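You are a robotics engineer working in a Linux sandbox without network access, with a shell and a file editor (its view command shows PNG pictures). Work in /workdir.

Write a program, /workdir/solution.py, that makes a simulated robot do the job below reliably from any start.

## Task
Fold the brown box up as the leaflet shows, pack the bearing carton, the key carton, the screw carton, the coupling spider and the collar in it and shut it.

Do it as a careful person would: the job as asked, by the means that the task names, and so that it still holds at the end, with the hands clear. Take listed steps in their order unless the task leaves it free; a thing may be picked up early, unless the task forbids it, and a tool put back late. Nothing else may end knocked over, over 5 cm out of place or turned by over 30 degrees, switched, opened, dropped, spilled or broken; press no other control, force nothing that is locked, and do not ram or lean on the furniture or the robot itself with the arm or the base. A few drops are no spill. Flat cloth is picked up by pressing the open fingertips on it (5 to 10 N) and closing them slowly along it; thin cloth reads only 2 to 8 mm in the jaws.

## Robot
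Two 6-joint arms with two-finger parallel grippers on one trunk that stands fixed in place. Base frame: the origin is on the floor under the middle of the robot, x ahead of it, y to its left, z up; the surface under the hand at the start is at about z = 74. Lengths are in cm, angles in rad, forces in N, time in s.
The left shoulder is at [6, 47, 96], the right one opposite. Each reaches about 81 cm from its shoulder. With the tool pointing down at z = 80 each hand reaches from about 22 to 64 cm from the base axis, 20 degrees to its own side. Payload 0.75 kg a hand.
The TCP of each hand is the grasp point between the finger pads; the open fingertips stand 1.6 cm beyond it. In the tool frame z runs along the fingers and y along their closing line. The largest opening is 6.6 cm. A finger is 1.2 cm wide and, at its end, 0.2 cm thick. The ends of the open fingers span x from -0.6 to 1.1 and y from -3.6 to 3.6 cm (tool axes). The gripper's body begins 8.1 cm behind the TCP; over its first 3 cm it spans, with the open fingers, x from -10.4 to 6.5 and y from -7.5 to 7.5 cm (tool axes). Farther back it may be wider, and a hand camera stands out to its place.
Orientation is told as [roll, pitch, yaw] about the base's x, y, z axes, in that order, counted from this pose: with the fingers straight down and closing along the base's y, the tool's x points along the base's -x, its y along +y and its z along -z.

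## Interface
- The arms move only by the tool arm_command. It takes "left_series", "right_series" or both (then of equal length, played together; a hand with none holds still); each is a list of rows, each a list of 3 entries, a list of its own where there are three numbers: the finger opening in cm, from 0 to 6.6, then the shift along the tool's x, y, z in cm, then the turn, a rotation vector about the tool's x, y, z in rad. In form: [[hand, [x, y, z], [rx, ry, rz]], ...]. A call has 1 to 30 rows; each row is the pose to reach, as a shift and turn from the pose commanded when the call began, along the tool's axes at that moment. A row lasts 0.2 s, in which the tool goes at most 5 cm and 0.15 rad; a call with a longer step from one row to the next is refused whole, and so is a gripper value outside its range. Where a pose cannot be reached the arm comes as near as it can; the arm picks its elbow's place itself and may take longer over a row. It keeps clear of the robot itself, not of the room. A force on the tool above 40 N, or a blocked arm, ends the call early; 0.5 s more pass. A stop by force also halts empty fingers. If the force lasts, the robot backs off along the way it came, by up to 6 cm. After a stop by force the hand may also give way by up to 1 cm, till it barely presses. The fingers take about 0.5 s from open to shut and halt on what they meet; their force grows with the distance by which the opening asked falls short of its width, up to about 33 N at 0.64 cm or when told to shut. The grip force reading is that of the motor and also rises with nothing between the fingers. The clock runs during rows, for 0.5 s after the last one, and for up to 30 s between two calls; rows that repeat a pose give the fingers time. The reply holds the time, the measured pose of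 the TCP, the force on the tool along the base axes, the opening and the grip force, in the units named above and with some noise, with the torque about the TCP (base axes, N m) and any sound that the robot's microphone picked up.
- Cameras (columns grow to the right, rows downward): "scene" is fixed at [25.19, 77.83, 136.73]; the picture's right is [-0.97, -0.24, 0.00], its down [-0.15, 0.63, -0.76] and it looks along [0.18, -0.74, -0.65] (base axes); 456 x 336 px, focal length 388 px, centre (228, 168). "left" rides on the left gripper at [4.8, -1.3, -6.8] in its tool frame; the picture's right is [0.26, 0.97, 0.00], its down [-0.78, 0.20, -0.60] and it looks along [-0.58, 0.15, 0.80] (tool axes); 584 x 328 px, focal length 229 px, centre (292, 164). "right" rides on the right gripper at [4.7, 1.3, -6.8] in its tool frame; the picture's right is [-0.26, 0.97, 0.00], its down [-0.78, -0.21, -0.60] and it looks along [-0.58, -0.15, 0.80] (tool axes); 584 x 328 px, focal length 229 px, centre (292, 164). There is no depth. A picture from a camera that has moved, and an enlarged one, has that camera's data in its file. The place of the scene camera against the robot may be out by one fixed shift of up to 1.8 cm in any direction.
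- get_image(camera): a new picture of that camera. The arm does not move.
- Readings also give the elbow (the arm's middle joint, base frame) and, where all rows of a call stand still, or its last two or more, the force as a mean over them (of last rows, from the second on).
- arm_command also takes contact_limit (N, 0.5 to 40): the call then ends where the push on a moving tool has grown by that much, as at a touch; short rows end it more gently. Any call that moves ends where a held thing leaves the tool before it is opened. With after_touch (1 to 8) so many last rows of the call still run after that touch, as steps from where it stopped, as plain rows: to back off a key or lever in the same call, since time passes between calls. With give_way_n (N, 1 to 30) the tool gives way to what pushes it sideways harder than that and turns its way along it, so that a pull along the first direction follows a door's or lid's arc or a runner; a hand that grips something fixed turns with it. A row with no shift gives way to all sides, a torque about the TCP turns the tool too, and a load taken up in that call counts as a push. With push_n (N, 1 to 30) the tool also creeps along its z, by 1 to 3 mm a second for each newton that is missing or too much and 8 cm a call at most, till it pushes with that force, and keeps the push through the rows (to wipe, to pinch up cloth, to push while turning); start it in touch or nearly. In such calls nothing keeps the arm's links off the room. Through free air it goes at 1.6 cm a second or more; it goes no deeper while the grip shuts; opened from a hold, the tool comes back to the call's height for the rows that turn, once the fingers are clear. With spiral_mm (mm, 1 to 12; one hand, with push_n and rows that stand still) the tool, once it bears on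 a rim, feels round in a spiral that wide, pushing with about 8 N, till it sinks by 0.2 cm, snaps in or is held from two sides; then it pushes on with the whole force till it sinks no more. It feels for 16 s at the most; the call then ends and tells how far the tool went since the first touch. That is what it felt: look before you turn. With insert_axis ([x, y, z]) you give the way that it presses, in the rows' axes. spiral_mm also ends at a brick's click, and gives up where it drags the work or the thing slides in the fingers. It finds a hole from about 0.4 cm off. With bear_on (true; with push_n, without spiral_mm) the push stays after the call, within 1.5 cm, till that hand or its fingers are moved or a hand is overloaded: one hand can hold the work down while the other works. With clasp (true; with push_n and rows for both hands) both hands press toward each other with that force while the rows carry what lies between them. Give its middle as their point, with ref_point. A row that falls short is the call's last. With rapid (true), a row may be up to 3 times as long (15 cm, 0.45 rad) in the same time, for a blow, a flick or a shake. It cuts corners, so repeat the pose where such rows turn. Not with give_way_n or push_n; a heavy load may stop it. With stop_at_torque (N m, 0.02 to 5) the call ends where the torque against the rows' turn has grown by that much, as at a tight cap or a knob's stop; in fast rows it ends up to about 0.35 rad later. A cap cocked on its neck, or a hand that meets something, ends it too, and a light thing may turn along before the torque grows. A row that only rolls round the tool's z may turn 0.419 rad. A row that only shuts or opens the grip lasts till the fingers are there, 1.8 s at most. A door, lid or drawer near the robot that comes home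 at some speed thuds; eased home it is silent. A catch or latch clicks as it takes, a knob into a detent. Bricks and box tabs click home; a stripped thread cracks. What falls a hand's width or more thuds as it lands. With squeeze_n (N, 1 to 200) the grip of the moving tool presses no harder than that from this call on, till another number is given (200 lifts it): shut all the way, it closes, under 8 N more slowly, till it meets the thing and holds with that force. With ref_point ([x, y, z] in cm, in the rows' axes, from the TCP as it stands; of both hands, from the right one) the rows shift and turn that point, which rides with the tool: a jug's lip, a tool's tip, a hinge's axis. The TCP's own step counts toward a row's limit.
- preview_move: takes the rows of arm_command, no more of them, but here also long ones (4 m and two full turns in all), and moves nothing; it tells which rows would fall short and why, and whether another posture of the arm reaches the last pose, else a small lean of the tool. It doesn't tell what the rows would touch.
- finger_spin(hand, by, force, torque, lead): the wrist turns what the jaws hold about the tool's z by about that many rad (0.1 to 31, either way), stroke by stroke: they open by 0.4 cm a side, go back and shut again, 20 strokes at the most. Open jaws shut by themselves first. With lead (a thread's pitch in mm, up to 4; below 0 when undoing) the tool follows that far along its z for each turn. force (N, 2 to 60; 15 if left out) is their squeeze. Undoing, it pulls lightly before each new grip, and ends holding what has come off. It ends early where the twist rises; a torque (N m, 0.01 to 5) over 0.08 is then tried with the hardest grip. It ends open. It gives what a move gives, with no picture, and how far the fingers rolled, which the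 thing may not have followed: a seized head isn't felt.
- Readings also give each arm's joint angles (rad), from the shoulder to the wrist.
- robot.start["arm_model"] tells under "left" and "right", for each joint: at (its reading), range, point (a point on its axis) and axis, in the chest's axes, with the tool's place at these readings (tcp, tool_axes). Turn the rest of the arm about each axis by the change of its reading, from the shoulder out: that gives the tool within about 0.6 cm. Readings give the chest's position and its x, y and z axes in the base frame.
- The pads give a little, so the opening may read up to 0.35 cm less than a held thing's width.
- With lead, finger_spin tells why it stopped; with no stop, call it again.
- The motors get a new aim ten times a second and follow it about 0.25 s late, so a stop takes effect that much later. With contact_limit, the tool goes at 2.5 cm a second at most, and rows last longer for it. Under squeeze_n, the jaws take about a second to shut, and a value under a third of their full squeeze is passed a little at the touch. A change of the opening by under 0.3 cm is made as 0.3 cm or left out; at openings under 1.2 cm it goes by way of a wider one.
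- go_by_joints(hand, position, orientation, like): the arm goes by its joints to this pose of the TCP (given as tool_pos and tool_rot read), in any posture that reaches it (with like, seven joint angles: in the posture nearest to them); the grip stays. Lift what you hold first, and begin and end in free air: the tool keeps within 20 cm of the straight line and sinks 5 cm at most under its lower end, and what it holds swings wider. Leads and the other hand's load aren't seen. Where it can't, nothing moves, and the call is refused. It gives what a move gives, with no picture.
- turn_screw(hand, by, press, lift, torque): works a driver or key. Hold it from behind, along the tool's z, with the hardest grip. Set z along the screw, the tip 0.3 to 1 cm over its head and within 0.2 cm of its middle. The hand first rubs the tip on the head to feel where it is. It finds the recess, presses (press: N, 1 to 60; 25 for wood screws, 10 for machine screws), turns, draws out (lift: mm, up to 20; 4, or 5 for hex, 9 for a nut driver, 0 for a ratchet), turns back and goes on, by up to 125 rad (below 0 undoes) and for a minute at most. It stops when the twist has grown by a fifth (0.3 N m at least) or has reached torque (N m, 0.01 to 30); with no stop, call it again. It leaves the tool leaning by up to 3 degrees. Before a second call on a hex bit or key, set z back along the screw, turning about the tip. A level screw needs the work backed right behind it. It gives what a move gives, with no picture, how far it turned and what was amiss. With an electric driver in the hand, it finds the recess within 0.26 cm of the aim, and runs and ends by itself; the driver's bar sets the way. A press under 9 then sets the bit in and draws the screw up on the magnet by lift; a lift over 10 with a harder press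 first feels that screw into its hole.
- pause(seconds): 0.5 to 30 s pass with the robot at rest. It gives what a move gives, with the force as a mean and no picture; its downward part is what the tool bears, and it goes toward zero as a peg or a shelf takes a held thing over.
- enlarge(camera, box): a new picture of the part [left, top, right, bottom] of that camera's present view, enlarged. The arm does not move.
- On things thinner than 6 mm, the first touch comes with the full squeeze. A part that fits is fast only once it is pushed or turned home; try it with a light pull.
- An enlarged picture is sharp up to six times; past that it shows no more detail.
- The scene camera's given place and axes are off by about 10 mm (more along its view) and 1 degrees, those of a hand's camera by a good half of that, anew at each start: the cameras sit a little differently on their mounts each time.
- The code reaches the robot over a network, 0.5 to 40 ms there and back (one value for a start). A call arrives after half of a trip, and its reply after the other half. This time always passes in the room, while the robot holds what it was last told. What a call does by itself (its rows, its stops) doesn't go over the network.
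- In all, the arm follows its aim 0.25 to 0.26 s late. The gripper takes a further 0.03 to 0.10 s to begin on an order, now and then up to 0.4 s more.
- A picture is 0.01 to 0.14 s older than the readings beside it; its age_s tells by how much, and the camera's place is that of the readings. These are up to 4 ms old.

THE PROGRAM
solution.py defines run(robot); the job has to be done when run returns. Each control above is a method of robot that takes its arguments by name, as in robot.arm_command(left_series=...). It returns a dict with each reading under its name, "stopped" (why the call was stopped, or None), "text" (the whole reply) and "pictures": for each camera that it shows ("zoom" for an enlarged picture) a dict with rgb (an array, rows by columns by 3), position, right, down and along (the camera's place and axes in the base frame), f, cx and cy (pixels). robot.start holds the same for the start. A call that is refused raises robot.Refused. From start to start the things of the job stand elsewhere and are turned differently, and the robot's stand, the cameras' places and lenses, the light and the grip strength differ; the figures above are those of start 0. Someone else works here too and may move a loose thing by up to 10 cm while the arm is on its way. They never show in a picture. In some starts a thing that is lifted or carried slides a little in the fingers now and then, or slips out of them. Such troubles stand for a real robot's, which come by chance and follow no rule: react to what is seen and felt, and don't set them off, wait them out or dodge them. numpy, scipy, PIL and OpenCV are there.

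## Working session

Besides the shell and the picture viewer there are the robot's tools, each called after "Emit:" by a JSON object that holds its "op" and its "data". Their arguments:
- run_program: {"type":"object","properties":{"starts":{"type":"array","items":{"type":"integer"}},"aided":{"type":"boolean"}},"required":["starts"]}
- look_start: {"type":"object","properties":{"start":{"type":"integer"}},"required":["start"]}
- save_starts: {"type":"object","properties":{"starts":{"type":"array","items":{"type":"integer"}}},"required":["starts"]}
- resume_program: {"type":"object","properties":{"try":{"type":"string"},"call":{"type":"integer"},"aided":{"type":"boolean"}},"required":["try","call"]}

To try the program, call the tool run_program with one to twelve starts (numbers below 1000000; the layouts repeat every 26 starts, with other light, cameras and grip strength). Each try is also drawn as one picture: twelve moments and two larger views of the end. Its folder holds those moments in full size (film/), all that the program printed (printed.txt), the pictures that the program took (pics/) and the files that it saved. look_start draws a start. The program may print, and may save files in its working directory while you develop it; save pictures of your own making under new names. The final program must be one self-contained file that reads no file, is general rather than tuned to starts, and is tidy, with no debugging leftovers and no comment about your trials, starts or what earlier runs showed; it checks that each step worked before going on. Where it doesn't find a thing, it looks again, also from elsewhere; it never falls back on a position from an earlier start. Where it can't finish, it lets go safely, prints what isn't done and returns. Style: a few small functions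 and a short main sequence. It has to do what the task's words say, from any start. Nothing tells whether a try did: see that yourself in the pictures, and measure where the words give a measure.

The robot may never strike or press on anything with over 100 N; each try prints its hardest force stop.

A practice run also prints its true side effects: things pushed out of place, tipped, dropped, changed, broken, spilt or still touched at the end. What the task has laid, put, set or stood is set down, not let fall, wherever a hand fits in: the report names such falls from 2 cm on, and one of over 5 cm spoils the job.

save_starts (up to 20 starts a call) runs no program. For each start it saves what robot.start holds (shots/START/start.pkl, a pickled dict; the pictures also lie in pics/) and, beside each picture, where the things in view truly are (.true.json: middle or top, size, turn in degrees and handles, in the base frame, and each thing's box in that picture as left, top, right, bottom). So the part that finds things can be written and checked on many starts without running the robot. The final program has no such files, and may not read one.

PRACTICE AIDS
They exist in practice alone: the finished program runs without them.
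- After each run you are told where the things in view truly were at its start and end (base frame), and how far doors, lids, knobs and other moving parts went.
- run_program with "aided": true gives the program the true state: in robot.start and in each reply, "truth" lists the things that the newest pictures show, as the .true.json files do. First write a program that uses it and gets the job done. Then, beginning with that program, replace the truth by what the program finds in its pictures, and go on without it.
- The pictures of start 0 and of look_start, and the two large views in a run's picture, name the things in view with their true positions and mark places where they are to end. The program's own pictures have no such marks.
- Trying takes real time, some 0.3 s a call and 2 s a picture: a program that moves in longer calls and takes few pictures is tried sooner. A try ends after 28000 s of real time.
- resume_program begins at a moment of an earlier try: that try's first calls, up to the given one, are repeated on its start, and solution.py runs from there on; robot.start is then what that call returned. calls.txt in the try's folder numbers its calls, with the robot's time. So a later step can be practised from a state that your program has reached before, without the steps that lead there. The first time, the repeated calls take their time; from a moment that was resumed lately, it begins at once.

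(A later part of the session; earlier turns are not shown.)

Emit:
{"op": "run_program", "data": {"starts": [2005,2007,2010,2012,2014,2016,2018]}}

```text
start 2005: the program ran to its end; ended at 1739 s after 852 calls; force stops 0; side effects: none; picture: runs/096_start2005/film.png
truly, at the start (base frame, cm): brown box middle [34.3, 1.8, 74.1], turned 24.0 degrees; bearing carton middle [56.3, 25.7, 74.9], turned 40.0 degrees; brown box inside top [34.2, 1.9, 74.3], turned 24.0 degrees; key carton middle [57.1, 3.4, 74.9], turned -174.0 degrees; screw carton middle [57.5, -4.3, 75.0], turned -83.0 degrees; coupling spider middle [51.7, -23.8, 74.8], turned 151.0 degrees; collar middle [55.8, -15.5, 74.8], turned 30.0 degrees; brown box back wall middle [29.9, 11.9, 74.1], turned to -0.0 degrees (shut 90.0, open 0.0); brown box left front ear middle [29.1, -12.8, 74.1], turned to -0.0 degrees (shut 90.0, open 0.0); brown box right back ear middle [39.5, 16.1, 74.1], turned to 0.0 degrees (shut 90.0, open 0.0); brown box lid middle [25.6, 21.6, 74.1], turned to -0.0 degrees (shut 90.0, open 0.0); brown box inner wall middle [40.9, -13.4, 74.1], turned to 0.0 degrees (shut 90.0, open 0.0); brown box wall top middle [39.8, -10.9, 74.1], turned to -0.0 degrees (shut 90.0, open 0.0); brown box left back ear middle [20.2, 7.7, 74.1], turned to 0.0 degrees (shut 90.0, open 0.0); brown box front wall middle [38.7, -8.4, 74.1], turned to -0.0 degrees (shut 90.0, open 0.0); brown box right side middle [44.0, 6.0, 74.1], turned to 0.0 degrees (shut 90.0, open 0.0)
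truly, at the end (base frame, cm): brown box wall top middle [33.5, -14.2, 79.0], turned to 90.1 degrees (shut 90.0, open 0.0); brown box front wall middle [33.5, -14.6, 76.6], turned to 89.4 degrees (shut 90.0, open 0.0); brown box lid flap middle [33.5, -13.4, 77.0], turned to 86.9 degrees (shut 90.0, open 0.0); brown box inner wall middle [33.5, -13.8, 76.6], turned to 89.1 degrees (shut 90.0, open 0.0); yellow hex key middle [30.5, 41.5, 80.0], turned -90.0 degrees; brown box lid middle [33.2, -5.2, 78.9], turned to 92.7 degrees (shut 90.0, open 0.0); brown box left lid wing middle [25.5, -5.7, 77.1], turned to 88.4 degrees (shut 90.0, open 0.0); brown box left side middle [25.0, -6.1, 76.6], turned to 89.2 degrees (shut 90.0, open 0.0); key block middle [30.5, 41.5, 76.1], turned -90.0 degrees; brown box back wall middle [32.9, 2.9, 76.6], turned to 87.4 degrees (shut 90.0, open 0.0); brown box right side middle [41.4, -5.6, 76.6], turned to 89.9 degrees (shut 90.0, open 0.0); small drill bush middle [39.8, 41.0, 75.7], turned -90.0 degrees; small drill bush middle [44.9, 41.0, 75.7], turned -90.0 degrees; rest button middle [42.4, 46.0, 75.5], turned -90.0 degrees; large drill bush middle [50.0, 41.0, 75.7], turned -90.0 degrees; bush block middle [47.5, 43.5, 74.6], turned -90.0 degrees
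truly, parts that move: brown box back wall turns from 90 (shut) to 0 (open) degrees: -0 at the start, -2.8 to 90.5 on the way, 87.4 at the end; brown box left front ear turns from 90 (shut) to 0 (open) degrees: -0 at the start, -61.3 to 154.1 on the way, 89.6 at the end; brown box right back ear turns from 90 (shut) to 0 (open) degrees: 0 at the start, -74.7 to 151.8 on the way, 89.4 at the end; brown box lid turns from 90 (shut) to 0 (open) degrees: -0 at the start, -3.9 to 92.7 on the way, 92.7 at the end; brown box inner wall turns from 90 (shut) to 0 (open) degrees: 0 at the start, 0 to 101.3 on the way, 89.1 at the end; brown box wall top turns from 90 (shut) to 0 (open) degrees: -0 at the start, -0.1 to 97.6 on the way, 90.1 at the end; brown box left back ear turns from 90 (shut) to 0 (open) degrees: 0 at the start, -61.2 to 153.5 on the way, 89.4 at the end; brown box front wall turns from 90 (shut) to 0 (open) degrees: -0 at the start, -0.2 to 90.5 on the way, 89.4 at the end

start 2007: the program ran to its end; ended at 2018 s after 1017 calls; force stops 0; side effects: none; picture: runs/096_start2007/film.png
truly, at the start (base frame, cm): brown box middle [35.7, -12.9, 74.1], turned 28.0 degrees; bearing carton middle [56.3, 22.0, 74.9], turned 86.0 degrees; brown box inside top [35.7, -12.8, 74.3], turned 28.0 degrees; key carton middle [58.8, -2.1, 74.9], turned 73.0 degrees; screw carton middle [61.4, -20.9, 75.0], turned 91.0 degrees; coupling spider middle [48.6, 13.2, 74.8], turned 135.0 degrees; collar middle [60.0, -13.4, 74.8], turned -90.0 degrees; brown box right lid wing middle [34.0, 11.0, 74.1], turned to 0.0 degrees (shut 90.0, open 0.0); brown box lid middle [25.7, 6.2, 74.1], turned to -0.0 degrees (shut 90.0, open 0.0); brown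 box lid flap middle [21.0, 15.2, 74.1], turned to 0.0 degrees (shut 90.0, open 0.0); brown box right back ear middle [39.9, 1.7, 74.1], turned to 0.0 degrees (shut 90.0, open 0.0); yellow hex key middle [30.5, 41.5, 80.0], turned -90.0 degrees; brown box back wall middle [30.6, -3.1, 74.1], turned to -0.0 degrees (shut 90.0, open 0.0); brown box left lid wing middle [17.1, 2.1, 74.1], turned to 0.0 degrees (shut 90.0, open 0.0); brown box left back ear middle [21.3, -8.1, 74.1], turned to 0.0 degrees (shut 90.0, open 0.0); key block middle [30.5, 41.5, 76.1], turned -90.0 degrees
truly, at the end (base frame, cm): brown box wall top middle [33.6, -13.9, 78.9], turned to 90.7 degrees (shut 90.0, open 0.0); brown box front wall middle [33.6, -14.3, 76.6], turned to 89.4 degrees (shut 90.0, open 0.0); yellow hex key middle [30.5, 41.5, 80.0], turned -90.0 degrees; brown box lid flap middle [33.5, -13.1, 76.9], turned to 86.6 degrees (shut 90.0, open 0.0); brown box inner wall middle [33.5, -13.5, 76.6], turned to 88.5 degrees (shut 90.0, open 0.0); brown box lid middle [33.4, -4.9, 78.9], turned to 93.0 degrees (shut 90.0, open 0.0); brown box left lid wing middle [25.7, -5.3, 77.0], turned to 89.3 degrees (shut 90.0, open 0.0); brown box left side middle [25.2, -5.7, 76.6], turned to 89.5 degrees (shut 90.0, open 0.0); key block middle [30.5, 41.5, 76.1], turned -90.0 degrees; brown box back wall middle [33.2, 3.2, 76.6], turned to 87.4 degrees (shut 90.0, open 0.0); brown box right side middle [41.5, -5.4, 76.6], turned to 90.1 degrees (shut 90.0, open 0.0); small drill bush middle [39.8, 41.0, 75.7], turned -90.0 degrees; small drill bush middle [44.9, 41.0, 75.7], turned -90.0 degrees; rest button middle [42.4, 46.0, 75.5], turned -90.0 degrees; large drill bush middle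 [50.0, 41.0, 75.7], turned -90.0 degrees; bush block middle [47.5, 43.5, 74.6], turned -90.0 degrees
truly, parts that move: brown box right lid wing turns from 90 (shut) to 0 (open) degrees: 0 at the start, 0 to 160.6 on the way, 94.9 at the end; brown box lid turns from 90 (shut) to 0 (open) degrees: -0 at the start, -3.3 to 93 on the way, 93 at the end; brown box lid flap turns from 90 (shut) to 0 (open) degrees: 0 at the start, 0 to 120.5 on the way, 86.6 at the end; brown box right back ear turns from 90 (shut) to 0 (open) degrees: 0 at the start, -74.6 to 152.4 on the way, 89.4 at the end; brown box back wall turns from 90 (shut) to 0 (open) degrees: -0 at the start, -3.5 to 90.5 on the way, 87.4 at the end; brown box left lid wing turns from 90 (shut) to 0 (open) degrees: 0 at the start, 0 to 156 on the way, 89.3 at the end; brown box left back ear turns from 90 (shut) to 0 (open) degrees: 0 at the start, -44.8 to 153.6 on the way, 89.4 at the end; brown box left front ear turns from 90 (shut) to 0 (open) degrees: -0 at the start, -44.8 to 153.9 on the way, 89.6 at the end

start 2010: the program ran to its end; ended at 1889 s after 940 calls; force stops 0; side effects: none; picture: runs/096_start2010/film.png
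truly, at the start (base frame, cm): brown box middle [35.0, -2.5, 74.1], turned 22.0 degrees; bearing carton middle [56.6, 22.7, 74.9], turned -29.0 degrees; brown box inside top [35.0, -2.3, 74.3], turned 22.0 degrees; key carton middle [58.0, 11.2, 74.9], turned -32.0 degrees; screw carton middle [55.3, -2.2, 75.0], turned -89.0 degrees; coupling spider middle [53.0, -18.2, 74.8], turned 172.0 degrees; collar middle [57.2, -11.9, 74.8], turned -72.0 degrees; brown box lid middle [26.9, 17.5, 74.1], turned to -0.0 degrees (shut 90.0, open 0.0); brown box back wall middle [30.9, 7.7, 74.1], turned to -0.0 degrees (shut 90.0, open 0.0); brown box right lid wing middle [35.6, 21.4, 74.1], turned to 0.0 degrees (shut 90.0, open 0.0); brown box right back ear middle [40.6, 11.7, 74.1], turned to 0.0 degrees (shut 90.0, open 0.0); brown box left lid wing middle [17.9, 14.2, 74.1], turned to 0.0 degrees (shut 90.0, open 0.0); brown box left side middle [25.3, -6.5, 74.1], turned to 0.0 degrees (shut 90.0, open 0.0); brown box lid flap middle [23.0, 26.8, 74.1], turned to 0.0 degrees (shut 90.0, open 0.0); brown box left back ear middle [21.1, 3.7, 74.1], turned to 0.0 degrees (shut 90.0, open 0.0); brown box left front ear middle [29.5, -16.9, 74.1], turned to -0.0 degrees (shut 90.0, open 0.0)
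truly, at the end (base frame, cm): brown box wall top middle [33.8, -14.2, 79.0], turned to 89.1 degrees (shut 90.0, open 0.0); brown box front wall middle [33.8, -14.5, 76.6], turned to 89.4 degrees (shut 90.0, open 0.0); brown box inner wall middle [33.8, -13.8, 76.6], turned to 90.1 degrees (shut 90.0, open 0.0); brown box lid flap middle [33.8, -13.4, 76.7], turned to 86.4 degrees (shut 90.0, open 0.0); yellow hex key middle [30.5, 41.5, 80.0], turned -90.0 degrees; brown box lid middle [33.7, -5.1, 78.8], turned to 93.3 degrees (shut 90.0, open 0.0); brown box left lid wing middle [26.0, -5.5, 76.9], turned to 89.2 degrees (shut 90.0, open 0.0); brown box left side middle [25.6, -5.9, 76.6], turned to 89.4 degrees (shut 90.0, open 0.0); brown box back wall middle [33.6, 2.9, 76.6], turned to 87.7 degrees (shut 90.0, open 0.0); key block middle [30.5, 41.5, 76.1], turned -90.0 degrees; brown box right side middle [41.9, -5.7, 76.6], turned to 89.4 degrees (shut 90.0, open 0.0); small drill bush middle [39.8, 41.0, 75.7], turned -90.0 degrees; small drill bush middle [44.9, 41.0, 75.7], turned -90.0 degrees; rest button middle [42.4, 46.0, 75.5], turned -90.0 degrees; large drill bush middle [50.0, 41.0, 75.7], turned -90.0 degrees; bush block middle [47.5, 43.5, 74.6], turned -90.0 degrees
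truly, parts that move: brown box lid turns from 90 (shut) to 0 (open) degrees: -0 at the start, -3.3 to 93.3 on the way, 93.3 at the end; brown box back wall turns from 90 (shut) to 0 (open) degrees: -0 at the start, -2.5 to 90.5 on the way, 87.7 at the end; brown box right lid wing turns from 90 (shut) to 0 (open) degrees: 0 at the start, 0 to 161.4 on the way, 94.7 at the end; brown box right back ear turns from 90 (shut) to 0 (open) degrees: 0 at the start, -73.9 to 152.1 on the way, 89.4 at the end; brown box left lid wing turns from 90 (shut) to 0 (open) degrees: 0 at the start, 0 to 155.6 on the way, 89.2 at the end; brown box left side turns from 90 (shut) to 0 (open) degrees: 0 at the start, 0 to 155 on the way, 89.4 at the end; brown box lid flap turns from 90 (shut) to 0 (open) degrees: 0 at the start, 0 to 119.6 on the way, 86.4 at the end; brown box left back ear turns from 90 (shut) to 0 (open) degrees: 0 at the start, -59.5 to 154.9 on the way, 89.3 at the end

start 2012: the program ran to its end; ended at 1864 s after 908 calls; force stops 0; side effects: none; picture: runs/096_start2012/film.png
truly, at the start (base frame, cm): brown box middle [32.4, -3.9, 74.1], turned 12.0 degrees; bearing carton middle [56.3, 13.9, 74.9], turned -100.0 degrees; brown box inside top [32.3, -3.7, 74.3], turned 12.0 degrees; key carton middle [49.9, 28.4, 74.9], turned -102.0 degrees; screw carton middle [58.9, -2.0, 75.0], turned -64.0 degrees; coupling spider middle [50.5, -0.7, 74.8], turned -103.0 degrees; collar middle [57.9, -24.9, 74.8], turned 108.0 degrees; brown box front wall middle [34.7, -14.7, 74.1], turned to -0.0 degrees (shut 90.0, open 0.0); brown box wall top middle [35.2, -17.4, 74.1], turned to -0.0 degrees (shut 90.0, open 0.0); brown box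 inner wall middle [35.8, -20.1, 74.1], turned to 0.0 degrees (shut 90.0, open 0.0); brown box left front ear middle [24.4, -17.1, 74.1], turned to -0.0 degrees (shut 90.0, open 0.0); brown box back wall middle [30.1, 6.9, 74.1], turned to -0.0 degrees (shut 90.0, open 0.0); brown box lid middle [27.9, 17.2, 74.1], turned to -0.0 degrees (shut 90.0, open 0.0); brown box right front ear middle [45.0, -12.7, 74.1], turned to -0.0 degrees (shut 90.0, open 0.0); brown box left back ear middle [19.7, 4.7, 74.1], turned to 0.0 degrees (shut 90.0, open 0.0); brown box left side middle [22.0, -6.1, 74.1], turned to -0.0 degrees (shut 90.0, open 0.0)
truly, at the end (base frame, cm): brown box wall top middle [34.7, -14.2, 79.0], turned to 90.3 degrees (shut 90.0, open 0.0); brown box front wall middle [34.7, -14.6, 76.6], turned to 89.4 degrees (shut 90.0, open 0.0); brown box lid flap middle [34.6, -13.4, 76.9], turned to 86.8 degrees (shut 90.0, open 0.0); brown box inner wall middle [34.6, -13.8, 76.6], turned to 88.9 degrees (shut 90.0, open 0.0); yellow hex key middle [30.5, 41.5, 80.0], turned -90.0 degrees; brown box lid middle [34.4, -5.2, 78.9], turned to 92.8 degrees (shut 90.0, open 0.0); brown box left lid wing middle [26.6, -5.7, 77.1], turned to 88.7 degrees (shut 90.0, open 0.0); brown box left side middle [26.2, -6.1, 76.6], turned to 89.8 degrees (shut 90.0, open 0.0); brown box back wall middle [34.1, 2.9, 76.6], turned to 87.4 degrees (shut 90.0, open 0.0); key block middle [30.5, 41.5, 76.1], turned -90.0 degrees; brown box right side middle [42.5, -5.6, 76.6], turned to 89.7 degrees (shut 90.0, open 0.0); small drill bush middle [39.8, 41.0, 75.7], turned -90.0 degrees; small drill bush middle [44.9, 41.0, 75.7], turned -90.0 degrees; rest button middle [42.4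, 46.0, 75.5], turned -90.0 degrees; large drill bush middle [50.0, 41.0, 75.7], turned -90.0 degrees; bush block middle [47.5, 43.5, 74.6], turned -90.0 degrees
truly, parts that move: brown box front wall turns from 90 (shut) to 0 (open) degrees: -0 at the start, -0.2 to 90.6 on the way, 89.4 at the end; brown box wall top turns from 90 (shut) to 0 (open) degrees: -0 at the start, -0 to 97.1 on the way, 90.3 at the end; brown box inner wall turns from 90 (shut) to 0 (open) degrees: 0 at the start, 0 to 110.6 on the way, 88.9 at the end; brown box left front ear turns from 90 (shut) to 0 (open) degrees: -0 at the start, -68.3 to 154 on the way, 89.6 at the end; brown box back wall turns from 90 (shut) to 0 (open) degrees: -0 at the start, -2 to 90.5 on the way, 87.4 at the end; brown box lid turns from 90 (shut) to 0 (open) degrees: -0 at the start, -3.7 to 92.8 on the way, 92.8 at the end; brown box right front ear turns from 90 (shut) to 0 (open) degrees: -0 at the start, -74.9 to 152.6 on the way, 89.6 at the end; brown box left back ear turns from 90 (shut) to 0 (open) degrees: 0 at the start, -68.2 to 154.3 on the way, 89.4 at the end

start 2014: the program ran to its end; ended at 2179 s after 1103 calls; force stops 0; side effects: none; picture: runs/096_start2014/film.png
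truly, at the start (base frame, cm): brown box middle [32.3, 9.3, 74.1], turned -16.0 degrees; bearing carton middle [59.5, 40.6, 74.9], turned 173.0 degrees; brown box inside top [32.4, 9.5, 74.3], turned -16.0 degrees; key carton middle [54.3, 28.4, 74.9], turned 112.0 degrees; screw carton middle [63.6, 10.9, 75.0], turned 99.0 degrees; coupling spider middle [46.4, -10.2, 74.8], turned 166.0 degrees; collar middle [57.7, 2.3, 74.8], turned -129.0 degrees; brown box right front ear middle [39.3, -4.5, 74.1], turned to -0.0 degrees (shut 90.0, open 0.0); brown box front wall middle [29.2, -1.3, 74.1], turned to -0.0 degrees (shut 90.0, open 0.0); brown box wall top middle [28.4, -4.0, 74.1], turned to -0.0 degrees (shut 90.0, open 0.0); brown box inner wall middle [27.6, -6.5, 74.1], turned to 0.0 degrees (shut 90.0, open 0.0); brown box right side middle [42.4, 6.3, 74.1], turned to 0.0 degrees (shut 90.0, open 0.0); brown box right lid wing middle [47.7, 27.7, 74.1], turned to 0.0 degrees (shut 90.0, open 0.0); brown box lid middle [38.4, 30.1, 74.1], turned to 0.0 degrees (shut 90.0, open 0.0); brown box lid flap middle [41.2, 39.7, 74.1], turned to 0.0 degrees (shut 90.0, open 0.0); brown box left front ear middle [19.0, 1.5, 74.1], turned to -0.0 degrees (shut 90.0, open 0.0)
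truly, at the end (base frame, cm): brown box wall top middle [34.0, -14.4, 79.0], turned to 90.5 degrees (shut 90.0, open 0.0); brown box front wall middle [34.0, -14.7, 76.6], turned to 89.4 degrees (shut 90.0, open 0.0); brown box lid flap middle [34.0, -13.6, 76.9], turned to 86.7 degrees (shut 90.0, open 0.0); brown box inner wall middle [34.0, -14.0, 76.6], turned to 88.6 degrees (shut 90.0, open 0.0); brown box lid middle [33.9, -5.3, 78.9], turned to 92.9 degrees (shut 90.0, open 0.0); brown box left lid wing middle [26.2, -5.7, 77.0], turned to 89.3 degrees (shut 90.0, open 0.0); brown box left side middle [25.8, -6.1, 76.6], turned to 89.6 degrees (shut 90.0, open 0.0); brown box back wall middle [33.8, 2.7, 76.6], turned to 87.4 degrees (shut 90.0, open 0.0); brown box right side middle [42.1, -6.0, 76.6], turned to 90.5 degrees (shut 90.0, open 0.0); yellow hex key middle [30.5, 56.5, 80.0], turned -90.0 degrees; key block middle [30.5, 56.5, 76.1], turned -90.0 degrees; small drill bush middle [39.8, 56.0, 75.7], turned -90.0 degrees; small drill bush middle [44.9, 56.0, 75.7], turned -90.0 degrees; large drill bush middle [50.0, 56.0, 75.7], turned -90.0 degrees
truly, parts that move: brown box right front ear turns from 90 (shut) to 0 (open) degrees: -0 at the start, -75.5 to 152.8 on the way, 89.6 at the end; brown box front wall turns from 90 (shut) to 0 (open) degrees: -0 at the start, -0.3 to 90.6 on the way, 89.4 at the end; brown box wall top turns from 90 (shut) to 0 (open) degrees: -0 at the start, -0 to 97.8 on the way, 90.5 at the end; brown box inner wall turns from 90 (shut) to 0 (open) degrees: 0 at the start, 0 to 109.5 on the way, 88.6 at the end; brown box right side turns from 90 (shut) to 0 (open) degrees: 0 at the start, 0 to 159.9 on the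 way, 90.5 at the end; brown box right lid wing turns from 90 (shut) to 0 (open) degrees: 0 at the start, 0 to 163.1 on the way, 93.4 at the end; brown box lid turns from 90 (shut) to 0 (open) degrees: 0 at the start, -3.2 to 92.9 on the way, 92.9 at the end; brown box lid flap turns from 90 (shut) to 0 (open) degrees: 0 at the start, 0 to 119.2 on the way, 86.7 at the end

start 2016: the program ran to its end; ended at 2204 s after 1113 calls; force stops 1, the hardest at 40 N; side effects: none; picture: runs/096_start2016/film.png
truly, at the start (base frame, cm): brown box middle [33.2, -3.2, 74.1], turned -14.0 degrees; bearing carton middle [58.2, 24.8, 74.9], turned 64.0 degrees; brown box inside top [33.2, -3.1, 74.3], turned -14.0 degrees; key carton middle [61.8, 8.1, 74.9], turned 4.0 degrees; screw carton middle [60.5, -19.7, 75.0], turned 40.0 degrees; coupling spider middle [54.6, 10.6, 74.8], turned 68.0 degrees; collar middle [50.8, -26.1, 74.8], turned -125.0 degrees; brown box lid middle [38.5, 17.8, 74.1], turned to 0.0 degrees (shut 90.0, open 0.0); brown box left lid wing middle [29.3, 20.4, 74.1], turned to 0.0 degrees (shut 90.0, open 0.0); brown box back wall middle [35.9, 7.5, 74.1], turned to -0.0 degrees (shut 90.0, open 0.0); brown box left back ear middle [25.7, 10.0, 74.1], turned to 0.0 degrees (shut 90.0, open 0.0); brown box front wall middle [30.5, -14.0, 74.1], turned to -0.0 degrees (shut 90.0, open 0.0); brown box left front ear middle [20.2, -11.5, 74.1], turned to -0.0 degrees (shut 90.0, open 0.0); brown box wall top middle [29.8, -16.6, 74.1], turned to -0.0 degrees (shut 90.0, open 0.0); brown box right lid wing middle [47.8, 15.7, 74.1], turned to 0.0 degrees (shut 90.0, open 0.0); brown box lid flap middle [40.9, 27.5,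 74.1], turned to 0.0 degrees (shut 90.0, open 0.0)
truly, at the end (base frame, cm): brown box wall top middle [34.2, -14.8, 79.0], turned to 90.2 degrees (shut 90.0, open 0.0); brown box front wall middle [34.2, -15.1, 76.6], turned to 89.4 degrees (shut 90.0, open 0.0); brown box lid flap middle [34.2, -14.0, 76.9], turned to 86.8 degrees (shut 90.0, open 0.0); brown box inner wall middle [34.2, -14.4, 76.6], turned to 89.0 degrees (shut 90.0, open 0.0); yellow hex key middle [30.5, 41.5, 80.0], turned -90.0 degrees; brown box lid middle [34.2, -5.7, 78.9], turned to 92.8 degrees (shut 90.0, open 0.0); brown box left lid wing middle [26.5, -6.0, 77.1], turned to 88.6 degrees (shut 90.0, open 0.0); brown box left side middle [26.1, -6.4, 76.6], turned to 89.3 degrees (shut 90.0, open 0.0); brown box back wall middle [34.3, 2.3, 76.6], turned to 87.4 degrees (shut 90.0, open 0.0); brown box right side middle [42.4, -6.5, 76.6], turned to 89.4 degrees (shut 90.0, open 0.0); key block middle [30.5, 41.5, 76.1], turned -90.0 degrees; small drill bush middle [39.8, 41.0, 75.7], turned -90.0 degrees; small drill bush middle [44.9, 41.0, 75.7], turned -90.0 degrees; large drill bush middle [50.0, 41.0, 75.7], turned -90.0 degrees; rest button middle [42.4, 46.0, 75.5], turned -90.0 degrees; bush block middle [47.5, 43.5, 74.6], turned -90.0 degrees
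truly, parts that move: brown box lid turns from 90 (shut) to 0 (open) degrees: 0 at the start, -3.2 to 92.8 on the way, 92.8 at the end; brown box left lid wing turns from 90 (shut) to 0 (open) degrees: 0 at the start, 0 to 156 on the way, 88.6 at the end; brown box back wall turns from 90 (shut) to 0 (open) degrees: -0 at the start, -2.4 to 90.5 on the way, 87.4 at the end; brown box left back ear turns from 90 (shut) to 0 (open) degrees: 0 at the start, -52.8 to 154.5 on the way, 89.4 at the end; brown box front wall turns from 90 (shut) to 0 (open) degrees: -0 at the start, -0.2 to 90.6 on the way, 89.4 at the end; brown box left front ear turns from 90 (shut) to 0 (open) degrees: -0 at the start, -52.8 to 153.8 on the way, 89.6 at the end; brown box wall top turns from 90 (shut) to 0 (open) degrees: -0 at the start, -0 to 97.6 on the way, 90.2 at the end; brown box right lid wing turns from 90 (shut) to 0 (open) degrees: 0 at the start, 0 to 160.4 on the way, 92.2 at the end
While trying to slide the box into reach: stopped in row 10 (left hand): the force on the tool passed its limit at 40 N (the readings are from after the stop); the commanded pose is now the measured one
While trying to pack the parts: the screw carton is not in the fingers

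start 2018: the program ran to its end; ended at 1761 s after 856 calls; force stops 0; side effects: none; picture: runs/096_start2018/film.png
truly, at the start (base frame, cm): brown box middle [39.5, -15.6, 74.1], turned -17.0 degrees; bearing carton middle [59.9, 20.9, 74.9], turned -31.0 degrees; brown box inside top [39.5, -15.4, 74.3], turned -17.0 degrees; key carton middle [58.4, 12.5, 74.9], turned 159.0 degrees; screw carton middle [61.1, 3.8, 75.0], turned 85.0 degrees; coupling spider middle [60.0, -14.1, 74.8], turned -42.0 degrees; collar middle [54.8, -24.7, 74.8], turned 40.0 degrees; brown box left lid wing middle [36.8, 8.2, 74.1], turned to 0.0 degrees (shut 90.0, open 0.0); brown box left back ear middle [32.6, -2.0, 74.1], turned to 0.0 degrees (shut 90.0, open 0.0); brown box lid middle [45.8, 5.1, 74.1], turned to 0.0 degrees (shut 90.0, open 0.0); brown box lid flap middle [48.8, 14.7, 74.1], turned to 0.0 degrees (shut 90.0, open 0.0); brown box back wall middle [42.7, -5.0, 74.1], turned to -0.0 degrees (shut 90.0, open 0.0); brown box left side middle [29.4, -12.5, 74.1], turned to 0.0 degrees (shut 90.0, open 0.0); yellow hex key middle [30.5, 41.5, 80.0], turned -90.0 degrees; brown box right lid wing middle [55.1, 2.6, 74.1], turned to 0.0 degrees (shut 90.0, open 0.0); brown box left front ear middle [26.1, -23.3, 74.1], turned to -0.0 degrees (shut 90.0, open 0.0)
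truly, at the end (base frame, cm): brown box wall top middle [33.9, -14.4, 79.0], turned to 90.3 degrees (shut 90.0, open 0.0); brown box front wall middle [33.9, -14.7, 76.6], turned to 89.4 degrees (shut 90.0, open 0.0); brown box lid flap middle [33.9, -13.5, 76.9], turned to 86.6 degrees (shut 90.0, open 0.0); brown box inner wall middle [33.9, -14.0, 76.6], turned to 88.9 degrees (shut 90.0, open 0.0); yellow hex key middle [30.5, 41.5, 80.0], turned -90.0 degrees; brown box lid middle [33.6, -5.3, 78.9], turned to 93.1 degrees (shut 90.0, open 0.0); brown box left lid wing middle [25.9, -5.8, 77.0], turned to 88.6 degrees (shut 90.0, open 0.0); brown box left side middle [25.5, -6.2, 76.6], turned to 89.3 degrees (shut 90.0, open 0.0); brown box back wall middle [33.4, 2.7, 76.6], turned to 87.4 degrees (shut 90.0, open 0.0); key block middle [30.5, 41.5, 76.1], turned -90.0 degrees; brown box right side middle [41.8, -5.8, 76.6], turned to 89.7 degrees (shut 90.0, open 0.0); small drill bush middle [39.8, 41.0, 75.7], turned -90.0 degrees; small drill bush middle [44.9, 41.0, 75.7], turned -90.0 degrees; rest button middle [42.4, 46.0, 75.5], turned -90.0 degrees; large drill bush middle [50.0, 41.0, 75.7], turned -90.0 degrees; bush block middle [47.5, 43.5, 74.6], turned -90.0 degrees
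truly, parts that move: brown box left lid wing turns from 90 (shut) to 0 (open) degrees: 0 at the start, 0 to 154 on the way, 88.6 at the end; brown box left back ear turns from 90 (shut) to 0 (open) degrees: 0 at the start, -62.3 to 153.8 on the way, 89.4 at the end; brown box lid turns from 90 (shut) to 0 (open) degrees: 0 at the start, -3.9 to 93.1 on the way, 93.1 at the end; brown box lid flap turns from 90 (shut) to 0 (open) degrees: 0 at the start, 0 to 119.5 on the way, 86.6 at the end; brown box back wall turns from 90 (shut) to 0 (open) degrees: -0 at the start, -1.2 to 90.5 on the way, 87.4 at the end; brown box left side turns from 90 (shut) to 0 (open) degrees: 0 at the start, 0 to 155.8 on the way, 89.3 at the end; brown box right lid wing turns from 90 (shut) to 0 (open) degrees: 0 at the start, 0 to 159.7 on the way, 92.5 at the end; brown box left front ear turns from 90 (shut) to 0 (open) degrees: -0 at the start, -62.4 to 153.4 on the way, 89.6 at the end
```

Emit:
{"op": "run_program", "data": {"starts": [2020,2021,2023,2025,2026,2027]}}

```text
start 2020: the program ran to its end; ended at 1971 s after 966 calls; force stops 0; side effects: none; picture: runs/097_start2020/film.png
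truly, at the start (base frame, cm): brown box middle [39.3, -13.1, 74.1], turned 16.0 degrees; bearing carton middle [55.5, 22.3, 74.9], turned 75.0 degrees; brown box inside top [39.2, -12.9, 74.3], turned 16.0 degrees; key carton middle [61.1, 4.5, 74.9], turned 0.0 degrees; screw carton middle [55.6, -8.7, 75.0], turned 42.0 degrees; coupling spider middle [59.8, -27.1, 74.8], turned -154.0 degrees; collar middle [59.0, -18.8, 74.8], turned -125.0 degrees; brown box lid middle [33.2, 7.7, 74.1], turned to 0.0 degrees (shut 90.0, open 0.0); brown box right lid wing middle [42.3, 10.7, 74.1], turned to 0.0 degrees (shut 90.0, open 0.0); brown box lid flap middle [30.4, 17.4, 74.1], turned to 0.0 degrees (shut 90.0, open 0.0); brown box left lid wing middle [24.0, 5.3, 74.1], turned to 0.0 degrees (shut 90.0, open 0.0); brown box back wall middle [36.2, -2.4, 74.1], turned to -0.0 degrees (shut 90.0, open 0.0); brown box left front ear middle [32.3, -26.8, 74.1], turned to -0.0 degrees (shut 90.0, open 0.0); brown box front wall middle [42.4, -23.7, 74.1], turned to -0.0 degrees (shut 90.0, open 0.0); brown box left side middle [29.1, -16.0, 74.1], turned to 0.0 degrees (shut 90.0, open 0.0); brown box wall top middle [43.1, -26.3, 74.1], turned to 0.0 degrees (shut 90.0, open 0.0)
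truly, at the end (base frame, cm): brown box wall top middle [33.2, -13.4, 79.0], turned to 90.4 degrees (shut 90.0, open 0.0); yellow hex key middle [30.5, 41.5, 80.0], turned -90.0 degrees; brown box front wall middle [33.2, -13.8, 76.6], turned to 89.4 degrees (shut 90.0, open 0.0); brown box lid flap middle [33.2, -12.6, 76.8], turned to 86.5 degrees (shut 90.0, open 0.0); brown box inner wall middle [33.2, -13.1, 76.6], turned to 88.7 degrees (shut 90.0, open 0.0); brown box lid middle [32.9, -4.4, 78.9], turned to 93.1 degrees (shut 90.0, open 0.0); brown box left lid wing middle [25.2, -4.9, 77.0], turned to 89.3 degrees (shut 90.0, open 0.0); brown box left side middle [24.8, -5.3, 76.6], turned to 89.7 degrees (shut 90.0, open 0.0); key block middle [30.5, 41.5, 76.1], turned -90.0 degrees; brown box back wall middle [32.7, 3.7, 76.6], turned to 87.4 degrees (shut 90.0, open 0.0); brown box right side middle [41.1, -4.8, 76.6], turned to 89.7 degrees (shut 90.0, open 0.0); small drill bush middle [39.8, 41.0, 75.7], turned -90.0 degrees; small drill bush middle [44.9, 41.0, 75.7], turned -90.0 degrees; rest button middle [42.4, 46.0, 75.5], turned -90.0 degrees; large drill bush middle [50.0, 41.0, 75.7], turned -90.0 degrees; bush block middle [47.5, 43.5, 74.6], turned -90.0 degrees
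truly, parts that move: brown box lid turns from 90 (shut) to 0 (open) degrees: 0 at the start, -3.3 to 93.1 on the way, 93.1 at the end; brown box right lid wing turns from 90 (shut) to 0 (open) degrees: 0 at the start, 0 to 162.9 on the way, 96.1 at the end; brown box lid flap turns from 90 (shut) to 0 (open) degrees: 0 at the start, 0 to 122.4 on the way, 86.5 at the end; brown box left lid wing turns from 90 (shut) to 0 (open) degrees: 0 at the start, 0 to 157.4 on the way, 89.3 at the end; brown box back wall turns from 90 (shut) to 0 (open) degrees: -0 at the start, -0.8 to 90.5 on the way, 87.4 at the end; brown box left front ear turns from 90 (shut) to 0 (open) degrees: -0 at the start, -60.2 to 153.6 on the way, 89.6 at the end; brown box front wall turns from 90 (shut) to 0 (open) degrees: -0 at the start, -0.2 to 90.6 on the way, 89.4 at the end; brown box left side turns from 90 (shut) to 0 (open) degrees: 0 at the start, 0 to 155.1 on the way, 89.7 at the end

start 2021: the program ran to its end; ended at 1862 s after 904 calls; force stops 0; side effects: none; picture: runs/097_start2021/film.png
truly, at the start (base frame, cm): brown box middle [36.0, -11.9, 74.1], turned 9.0 degrees; bearing carton middle [50.5, 28.2, 74.9], turned -47.0 degrees; brown box inside top [36.0, -11.7, 74.3], turned 9.0 degrees; key carton middle [56.4, -4.2, 74.9], turned 138.0 degrees; screw carton middle [55.0, 4.7, 75.0], turned -101.0 degrees; coupling spider middle [56.3, -17.9, 74.8], turned -49.0 degrees; collar middle [54.0, -25.9, 74.8], turned -164.0 degrees; brown box lid middle [32.5, 9.4, 74.1], turned to 0.0 degrees (shut 90.0, open 0.0); brown box right lid wing middle [41.9, 11.3, 74.1], turned to 0.0 degrees (shut 90.0, open 0.0); brown box back wall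 middle [34.2, -1.0, 74.1], turned to -0.0 degrees (shut 90.0, open 0.0); brown box left lid wing middle [23.0, 8.2, 74.1], turned to 0.0 degrees (shut 90.0, open 0.0); brown box lid flap middle [30.9, 19.4, 74.1], turned to 0.0 degrees (shut 90.0, open 0.0); brown box right back ear middle [44.6, 0.7, 74.1], turned to 0.0 degrees (shut 90.0, open 0.0); brown box left side middle [25.6, -13.6, 74.1], turned to 0.0 degrees (shut 90.0, open 0.0); brown box left back ear middle [23.8, -2.7, 74.1], turned to 0.0 degrees (shut 90.0, open 0.0); brown box left front ear middle [27.4, -24.7, 74.1], turned to -0.0 degrees (shut 90.0, open 0.0)
truly, at the end (base frame, cm): brown box wall top middle [33.6, -14.2, 79.0], turned to 90.5 degrees (shut 90.0, open 0.0); brown box front wall middle [33.6, -14.5, 76.6], turned to 89.4 degrees (shut 90.0, open 0.0); brown box lid flap middle [33.6, -13.4, 76.9], turned to 86.7 degrees (shut 90.0, open 0.0); brown box inner wall middle [33.6, -13.8, 76.6], turned to 88.7 degrees (shut 90.0, open 0.0); yellow hex key middle [30.5, 41.5, 80.0], turned -90.0 degrees; brown box lid middle [33.4, -5.1, 78.9], turned to 92.9 degrees (shut 90.0, open 0.0); brown box left lid wing middle [25.6, -5.7, 77.0], turned to 88.8 degrees (shut 90.0, open 0.0); brown box left side middle [25.2, -6.1, 76.6], turned to 89.3 degrees (shut 90.0, open 0.0); brown box back wall middle [33.1, 2.9, 76.6], turned to 87.4 degrees (shut 90.0, open 0.0); key block middle [30.5, 41.5, 76.1], turned -90.0 degrees; brown box right side middle [41.5, -5.6, 76.6], turned to 90.0 degrees (shut 90.0, open 0.0); small drill bush middle [39.8, 41.0, 75.7], turned -90.0 degrees; small drill bush middle [44.9, 41.0, 75.7], turned -90.0 degrees; rest button middle [42.4, 46.0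, 75.5], turned -90.0 degrees; large drill bush middle [50.0, 41.0, 75.7], turned -90.0 degrees; bush block middle [47.5, 43.5, 74.6], turned -90.0 degrees
truly, parts that move: brown box lid turns from 90 (shut) to 0 (open) degrees: 0 at the start, -3.2 to 92.9 on the way, 92.9 at the end; brown box right lid wing turns from 90 (shut) to 0 (open) degrees: 0 at the start, 0 to 161.2 on the way, 94.9 at the end; brown box back wall turns from 90 (shut) to 0 (open) degrees: -0 at the start, -0.9 to 90.5 on the way, 87.4 at the end; brown box left lid wing turns from 90 (shut) to 0 (open) degrees: 0 at the start, 0 to 154.5 on the way, 88.8 at the end; brown box lid flap turns from 90 (shut) to 0 (open) degrees: 0 at the start, 0 to 121.7 on the way, 86.7 at the end; brown box right back ear turns from 90 (shut) to 0 (open) degrees: 0 at the start, -75.4 to 152 on the way, 89.4 at the end; brown box left side turns from 90 (shut) to 0 (open) degrees: 0 at the start, 0 to 157.1 on the way, 89.3 at the end; brown box left back ear turns from 90 (shut) to 0 (open) degrees: 0 at the start, -66.6 to 153.8 on the way, 89.4 at the end

start 2023: the program ran to its end; ended at 1904 s after 931 calls; force stops 0; side effects: none; picture: runs/097_start2023/film.png
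truly, at the start (base frame, cm): brown box middle [33.5, -8.6, 74.1], turned -12.0 degrees; bearing carton middle [56.4, 27.9, 74.9], turned -31.0 degrees; brown box inside top [33.5, -8.4, 74.3], turned -12.0 degrees; key carton middle [56.4, 6.5, 74.9], turned 0.0 degrees; screw carton middle [58.8, -10.2, 75.0], turned 82.0 degrees; coupling spider middle [55.9, -17.3, 74.8], turned 14.0 degrees; collar middle [59.4, -24.4, 74.8], turned 73.0 degrees; brown box left lid wing middle [28.5, 14.8, 74.1], turned to 0.0 degrees (shut 90.0, open 0.0); brown box lid middle [37.8, 12.6, 74.1], turned to 0.0 degrees (shut 90.0, open 0.0); brown box right front ear middle [41.6, -21.7, 74.1], turned to -0.0 degrees (shut 90.0, open 0.0); brown box front wall middle [31.3, -19.4, 74.1], turned to -0.0 degrees (shut 90.0, open 0.0); brown box wall top middle [30.7, -22.1, 74.1], turned to -0.0 degrees (shut 90.0, open 0.0); brown box inner wall middle [30.2, -24.8, 74.1], turned to 0.0 degrees (shut 90.0, open 0.0); brown box back wall middle [35.7, 2.3, 74.1], turned to -0.0 degrees (shut 90.0, open 0.0); brown box left back ear middle [25.4, 4.3, 74.1], turned to 0.0 degrees (shut 90.0, open 0.0); brown box right side middle [43.9, -10.7, 74.1], turned to 0.0 degrees (shut 90.0, open 0.0)
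truly, at the end (base frame, cm): brown box wall top middle [34.1, -13.8, 79.0], turned to 89.3 degrees (shut 90.0, open 0.0); brown box front wall middle [34.1, -14.1, 76.6], turned to 89.4 degrees (shut 90.0, open 0.0); brown box lid flap middle [34.1, -13.0, 76.9], turned to 86.8 degrees (shut 90.0, open 0.0); yellow hex key middle [30.5, 41.5, 80.0], turned -90.0 degrees; brown box inner wall middle [34.1, -13.4, 76.6], turned to 89.9 degrees (shut 90.0, open 0.0); brown box lid middle [33.6, -4.7, 78.9], turned to 92.8 degrees (shut 90.0, open 0.0); brown box left lid wing middle [25.9, -5.4, 77.1], turned to 88.4 degrees (shut 90.0, open 0.0); brown box left side middle [25.5, -5.9, 76.6], turned to 89.6 degrees (shut 90.0, open 0.0); key block middle [30.5, 41.5, 76.1], turned -90.0 degrees; brown box back wall middle [33.2, 3.3, 76.6], turned to 87.4 degrees (shut 90.0, open 0.0); brown box right side middle [41.8, -5.0, 76.6], turned to 89.3 degrees (shut 90.0, open 0.0); small drill bush middle [39.8, 41.0, 75.7], turned -90.0 degrees; small drill bush middle [44.9, 41.0, 75.7], turned -90.0 degrees; rest button middle [42.4, 46.0, 75.5], turned -90.0 degrees; large drill bush middle [50.0, 41.0, 75.7], turned -90.0 degrees; bush block middle [47.5, 43.5, 74.6], turned -90.0 degrees
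truly, parts that move: brown box left lid wing turns from 90 (shut) to 0 (open) degrees: 0 at the start, 0 to 155.7 on the way, 88.4 at the end; brown box lid turns from 90 (shut) to 0 (open) degrees: 0 at the start, -3.3 to 92.8 on the way, 92.8 at the end; brown box right front ear turns from 90 (shut) to 0 (open) degrees: -0 at the start, -74.4 to 153.9 on the way, 89.6 at the end; brown box front wall turns from 90 (shut) to 0 (open) degrees: -0 at the start, -0.7 to 90.5 on the way, 89.4 at the end; brown box wall top turns from 90 (shut) to 0 (open) degrees: -0 at the start, -0.3 to 97.5 on the way, 89.3 at the end; brown box inner wall turns from 90 (shut) to 0 (open) degrees: 0 at the start, 0 to 102.2 on the way, 89.9 at the end; brown box back wall turns from 90 (shut) to 0 (open) degrees: -0 at the start, -1.6 to 90.5 on the way, 87.4 at the end; brown box left back ear turns from 90 (shut) to 0 (open) degrees: 0 at the start, -53.9 to 154.4 on the way, 89.4 at the end
While trying to pack the parts: stopped in row 7 (right hand): the held thing left the tool; the commanded pose is now the measured one

start 2025: the program ran to its end; ended at 2229 s after 1149 calls; force stops 1, the hardest at 40 N; side effects: none; picture: runs/097_start2025/film.png
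truly, at the start (base frame, cm): brown box middle [32.2, 2.0, 74.1], turned -9.0 degrees; bearing carton middle [59.7, 18.1, 74.9], turned 121.0 degrees; brown box inside top [32.3, 2.1, 74.3], turned -9.0 degrees; key carton middle [59.4, 31.2, 74.9], turned -126.0 degrees; screw carton middle [57.2, 9.5, 75.0], turned -70.0 degrees; coupling spider middle [48.2, -6.9, 74.8], turned -115.0 degrees; collar middle [56.8, 0.8, 74.8], turned 43.0 degrees; brown box lid middle [35.8, 23.3, 74.1], turned to 0.0 degrees (shut 90.0, open 0.0); brown box back wall middle [34.0, 12.9, 74.1], turned to -0.0 degrees (shut 90.0, open 0.0); brown box right lid wing middle [45.3, 22.0, 74.1], turned to 0.0 degrees (shut 90.0, open 0.0); brown box left lid wing middle [26.4, 25.2, 74.1], turned to 0.0 degrees (shut 90.0, open 0.0); brown box lid flap middle [37.4, 33.2, 74.1], turned to 0.0 degrees (shut 90.0, open 0.0); brown box right back ear middle [44.4, 11.1, 74.1], turned to 0.0 degrees (shut 90.0, open 0.0); brown box left back ear middle [23.6, 14.6, 74.1], turned to 0.0 degrees (shut 90.0, open 0.0); brown box front wall middle [30.4, -9.0, 74.1], turned to -0.0 degrees (shut 90.0, open 0.0); brown box wall top middle [30.0, -11.7, 74.1], turned to -0.0 degrees (shut 90.0, open 0.0)
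truly, at the end (base frame, cm): brown box wall top middle [33.6, -14.5, 79.0], turned to 90.6 degrees (shut 90.0, open 0.0); brown box front wall middle [33.6, -14.9, 76.6], turned to 89.4 degrees (shut 90.0, open 0.0); brown box lid flap middle [33.6, -13.7, 76.9], turned to 86.8 degrees (shut 90.0, open 0.0); brown box inner wall middle [33.6, -14.1, 76.6], turned to 88.6 degrees (shut 90.0, open 0.0); brown box lid middle [33.5, -5.5, 78.9], turned to 92.8 degrees (shut 90.0, open 0.0); brown box left lid wing middle [25.7, -5.9, 77.1], turned to 88.4 degrees (shut 90.0, open 0.0); brown box left side middle [25.3, -6.3, 76.6], turned to 89.3 degrees (shut 90.0, open 0.0); brown box back wall middle [33.3, 2.6, 76.6], turned to 87.4 degrees (shut 90.0, open 0.0); brown box right side middle [41.6, -6.0, 76.6], turned to 90.5 degrees (shut 90.0, open 0.0); yellow hex key middle [30.5, 51.5, 80.0], turned -90.0 degrees; key block middle [30.5, 51.5, 76.1], turned -90.0 degrees; small drill bush middle [39.8, 51.0, 75.7], turned -90.0 degrees; small drill bush middle [44.9, 51.0, 75.7], turned -90.0 degrees; large drill bush middle [50.0, 51.0, 75.7], turned -90.0 degrees; rest button middle [42.4, 56.0, 75.5], turned -90.0 degrees; bush block middle [47.5, 53.5, 74.6], turned -90.0 degrees
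truly, parts that move: brown box lid turns from 90 (shut) to 0 (open) degrees: 0 at the start, -3.2 to 92.8 on the way, 92.8 at the end; brown box back wall turns from 90 (shut) to 0 (open) degrees: -0 at the start, -4.2 to 90.5 on the way, 87.4 at the end; brown box right lid wing turns from 90 (shut) to 0 (open) degrees: 0 at the start, 0 to 165.4 on the way, 97.6 at the end; brown box left lid wing turns from 90 (shut) to 0 (open) degrees: 0 at the start, 0 to 155.4 on the way, 88.4 at the end; brown box lid flap turns from 90 (shut) to 0 (open) degrees: 0 at the start, 0 to 116.9 on the way, 86.8 at the end; brown box right back ear turns from 90 (shut) to 0 (open) degrees: 0 at the start, -75.6 to 151.6 on the way, 89.4 at the end; brown box left back ear turns from 90 (shut) to 0 (open) degrees: 0 at the start, -43.7 to 154.4 on the way, 89.4 at the end; brown box front wall turns from 90 (shut) to 0 (open) degrees: -0 at the start, -0.7 to 90.6 on the way, 89.4 at the end
While trying to lift the near side: stopped in row 2 (right hand): the force on the tool passed its limit at 40 N (the readings are from after the stop); the commanded pose is now the measured one

start 2026: the program ran to its end; ended at 2142 s after 1064 calls; force stops 1, the hardest at 40 N; side effects: none; picture: runs/097_start2026/film.png
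truly, at the start (base frame, cm): brown box middle [35.1, 17.0, 74.1], turned 29.0 degrees; bearing carton middle [54.8, 37.6, 74.9], turned -75.0 degrees; brown box inside top [35.0, 17.1, 74.3], turned 29.0 degrees; key carton middle [56.8, 25.8, 74.9], turned 162.0 degrees; screw carton middle [55.7, 9.6, 75.0], turned -98.0 degrees; coupling spider middle [59.0, -10.5, 74.8], turned -61.0 degrees; collar middle [58.8, -1.3, 74.8], turned -35.0 degrees; brown box right back ear middle [38.8, 31.8, 74.1], turned to 0.0 degrees (shut 90.0, open 0.0); brown box left front ear middle [31.4, 2.0, 74.1], turned to -0.0 degrees (shut 90.0, open 0.0); brown box right side middle [44.3, 22.2, 74.1], turned to -0.0 degrees (shut 90.0, open 0.0); brown box inner wall middle [43.2, 2.6, 74.1], turned to 0.0 degrees (shut 90.0, open 0.0); brown box wall top middle [41.9, 4.9, 74.1], turned to -0.0 degrees (shut 90.0, open 0.0); brown box front wall middle [40.5, 7.3, 74.1], turned to -0.0 degrees (shut 90.0, open 0.0); brown box right lid wing middle [32.6, 40.8, 74.1], turned to 0.0 degrees (shut 90.0, open 0.0); brown box back wall middle [29.6, 26.6, 74.1], turned to -0.0 degrees (shut 90.0, open 0.0); brown box left side middle [25.9, 11.8, 74.1], turned to 0.0 degrees (shut 90.0, open 0.0)
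truly, at the end (base frame, cm): brown box wall top middle [34.1, -14.2, 79.0], turned to 90.1 degrees (shut 90.0, open 0.0); brown box front wall middle [34.1, -14.5, 76.6], turned to 89.4 degrees (shut 90.0, open 0.0); brown box lid flap middle [34.1, -13.4, 76.9], turned to 86.8 degrees (shut 90.0, open 0.0); brown box inner wall middle [34.1, -13.8, 76.6], turned to 89.0 degrees (shut 90.0, open 0.0); brown box lid middle [34.0, -5.1, 78.9], turned to 92.8 degrees (shut 90.0, open 0.0); brown box left lid wing middle [26.3, -5.5, 77.1], turned to 89.3 degrees (shut 90.0, open 0.0); brown box left side middle [25.9, -5.9, 76.6], turned to 89.8 degrees (shut 90.0, open 0.0); brown box back wall middle [33.9, 2.9, 76.6], turned to 87.4 degrees (shut 90.0, open 0.0); brown box right side middle [42.1, -5.7, 76.6], turned to 90.3 degrees (shut 90.0, open 0.0); yellow hex key middle [30.5, 56.5, 80.0], turned -90.0 degrees; key block middle [30.5, 56.5, 76.1], turned -90.0 degrees; small drill bush middle [39.8, 56.0, 75.7], turned -90.0 degrees; small drill bush middle [44.9, 56.0, 75.7], turned -90.0 degrees; large drill bush middle [50.0, 56.0, 75.7], turned -90.0 degrees
truly, parts that move: brown box right back ear turns from 90 (shut) to 0 (open) degrees: 0 at the start, -75.2 to 151 on the way, 89.4 at the end; brown box left front ear turns from 90 (shut) to 0 (open) degrees: -0 at the start, -64.3 to 153.9 on the way, 89.6 at the end; brown box right side turns from 90 (shut) to 0 (open) degrees: -0 at the start, -0 to 159.8 on the way, 90.3 at the end; brown box inner wall turns from 90 (shut) to 0 (open) degrees: 0 at the start, -0.2 to 110.2 on the way, 89 at the end; brown box wall top turns from 90 (shut) to 0 (open) degrees: -0 at the start, -0 to 97.3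 on the way, 90.1 at the end; brown box front wall turns from 90 (shut) to 0 (open) degrees: -0 at the start, -0.3 to 90.6 on the way, 89.4 at the end; brown box right lid wing turns from 90 (shut) to 0 (open) degrees: 0 at the start, 0 to 162.9 on the way, 96.1 at the end; brown box back wall turns from 90 (shut) to 0 (open) degrees: -0 at the start, -1.2 to 90.5 on the way, 87.4 at the end
While trying to slide the box into reach: stopped in row 13 (left hand): the force on the tool passed its limit at 40 N (the readings are from after the stop); the commanded pose is now the measured one

start 2027: the program ran to its end; ended at 1829 s after 895 calls; force stops 0; side effects: none; picture: runs/097_start2027/film.png
truly, at the start (base frame, cm): brown box middle [38.2, -9.7, 74.1], turned 14.0 degrees; bearing carton middle [58.7, -1.0, 74.9], turned 133.0 degrees; brown box inside top [38.2, -9.6, 74.3], turned 14.0 degrees; key carton middle [57.5, 7.2, 74.9], turned 162.0 degrees; screw carton middle [45.5, 29.1, 75.0], turned 133.0 degrees; coupling spider middle [59.6, -12.4, 74.8], turned -173.0 degrees; collar middle [59.0, -22.7, 74.8], turned -48.0 degrees; brown box left side middle [28.0, -12.3, 74.1], turned to 0.0 degrees (shut 90.0, open 0.0); brown box left front ear middle [30.7, -23.2, 74.1], turned to -0.0 degrees (shut 90.0, open 0.0); brown box front wall middle [40.9, -20.5, 74.1], turned to -0.0 degrees (shut 90.0, open 0.0); brown box wall top middle [41.5, -23.2, 74.1], turned to -0.0 degrees (shut 90.0, open 0.0); brown box inner wall middle [42.2, -25.8, 74.1], turned to 0.0 degrees (shut 90.0, open 0.0); brown box left lid wing middle [23.7, 9.3, 74.1], turned to 0.0 degrees (shut 90.0, open 0.0); brown box left back ear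 middle [25.3, -1.6, 74.1], turned to 0.0 degrees (shut 90.0, open 0.0); brown box lid middle [33.0, 11.3, 74.1], turned to 0.0 degrees (shut 90.0, open 0.0); brown box back wall middle [35.6, 1.0, 74.1], turned to -0.0 degrees (shut 90.0, open 0.0)
truly, at the end (base frame, cm): brown box wall top middle [33.9, -13.8, 78.9], turned to 91.6 degrees (shut 90.0, open 0.0); brown box front wall middle [33.9, -14.2, 76.6], turned to 89.4 degrees (shut 90.0, open 0.0); brown box lid flap middle [33.8, -13.0, 76.9], turned to 86.8 degrees (shut 90.0, open 0.0); brown box inner wall middle [33.8, -13.5, 76.6], turned to 87.5 degrees (shut 90.0, open 0.0); yellow hex key middle [30.5, 41.5, 80.0], turned -90.0 degrees; brown box lid middle [33.6, -4.8, 78.9], turned to 92.8 degrees (shut 90.0, open 0.0); brown box left lid wing middle [25.9, -5.3, 77.0], turned to 89.2 degrees (shut 90.0, open 0.0); brown box left side middle [25.4, -5.7, 76.6], turned to 89.8 degrees (shut 90.0, open 0.0); key block middle [30.5, 41.5, 76.1], turned -90.0 degrees; brown box back wall middle [33.3, 3.3, 76.6], turned to 87.4 degrees (shut 90.0, open 0.0); brown box right side middle [41.7, -5.2, 76.6], turned to 90.5 degrees (shut 90.0, open 0.0); small drill bush middle [39.8, 41.0, 75.7], turned -90.0 degrees; small drill bush middle [44.9, 41.0, 75.7], turned -90.0 degrees; rest button middle [42.4, 46.0, 75.5], turned -90.0 degrees; large drill bush middle [50.0, 41.0, 75.7], turned -90.0 degrees; bush block middle [47.5, 43.5, 74.6], turned -90.0 degrees
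truly, parts that move: brown box left side turns from 90 (shut) to 0 (open) degrees: 0 at the start, 0 to 155 on the way, 89.8 at the end; brown box left front ear turns from 90 (shut) to 0 (open) degrees: -0 at the start, -59.8 to 154.3 on the way, 89.6 at the end; brown box front wall turns from 90 (shut) to 0 (open) degrees: -0 at the start, -0.2 to 90.6 on the way, 89.4 at the end; brown box wall top turns from 90 (shut) to 0 (open) degrees: -0 at the start, -0 to 97.3 on the way, 91.6 at the end; brown box inner wall turns from 90 (shut) to 0 (open) degrees: 0 at the start, -0.1 to 110.1 on the way, 87.5 at the end; brown box left lid wing turns from 90 (shut) to 0 (open) degrees: 0 at the start, 0 to 154.3 on the way, 89.2 at the end; brown box left back ear turns from 90 (shut) to 0 (open) degrees: 0 at the start, -59.7 to 153.5 on the way, 89.4 at the end; brown box lid turns from 90 (shut) to 0 (open) degrees: 0 at the start, -4.3 to 92.8 on the way, 92.8 at the end
```

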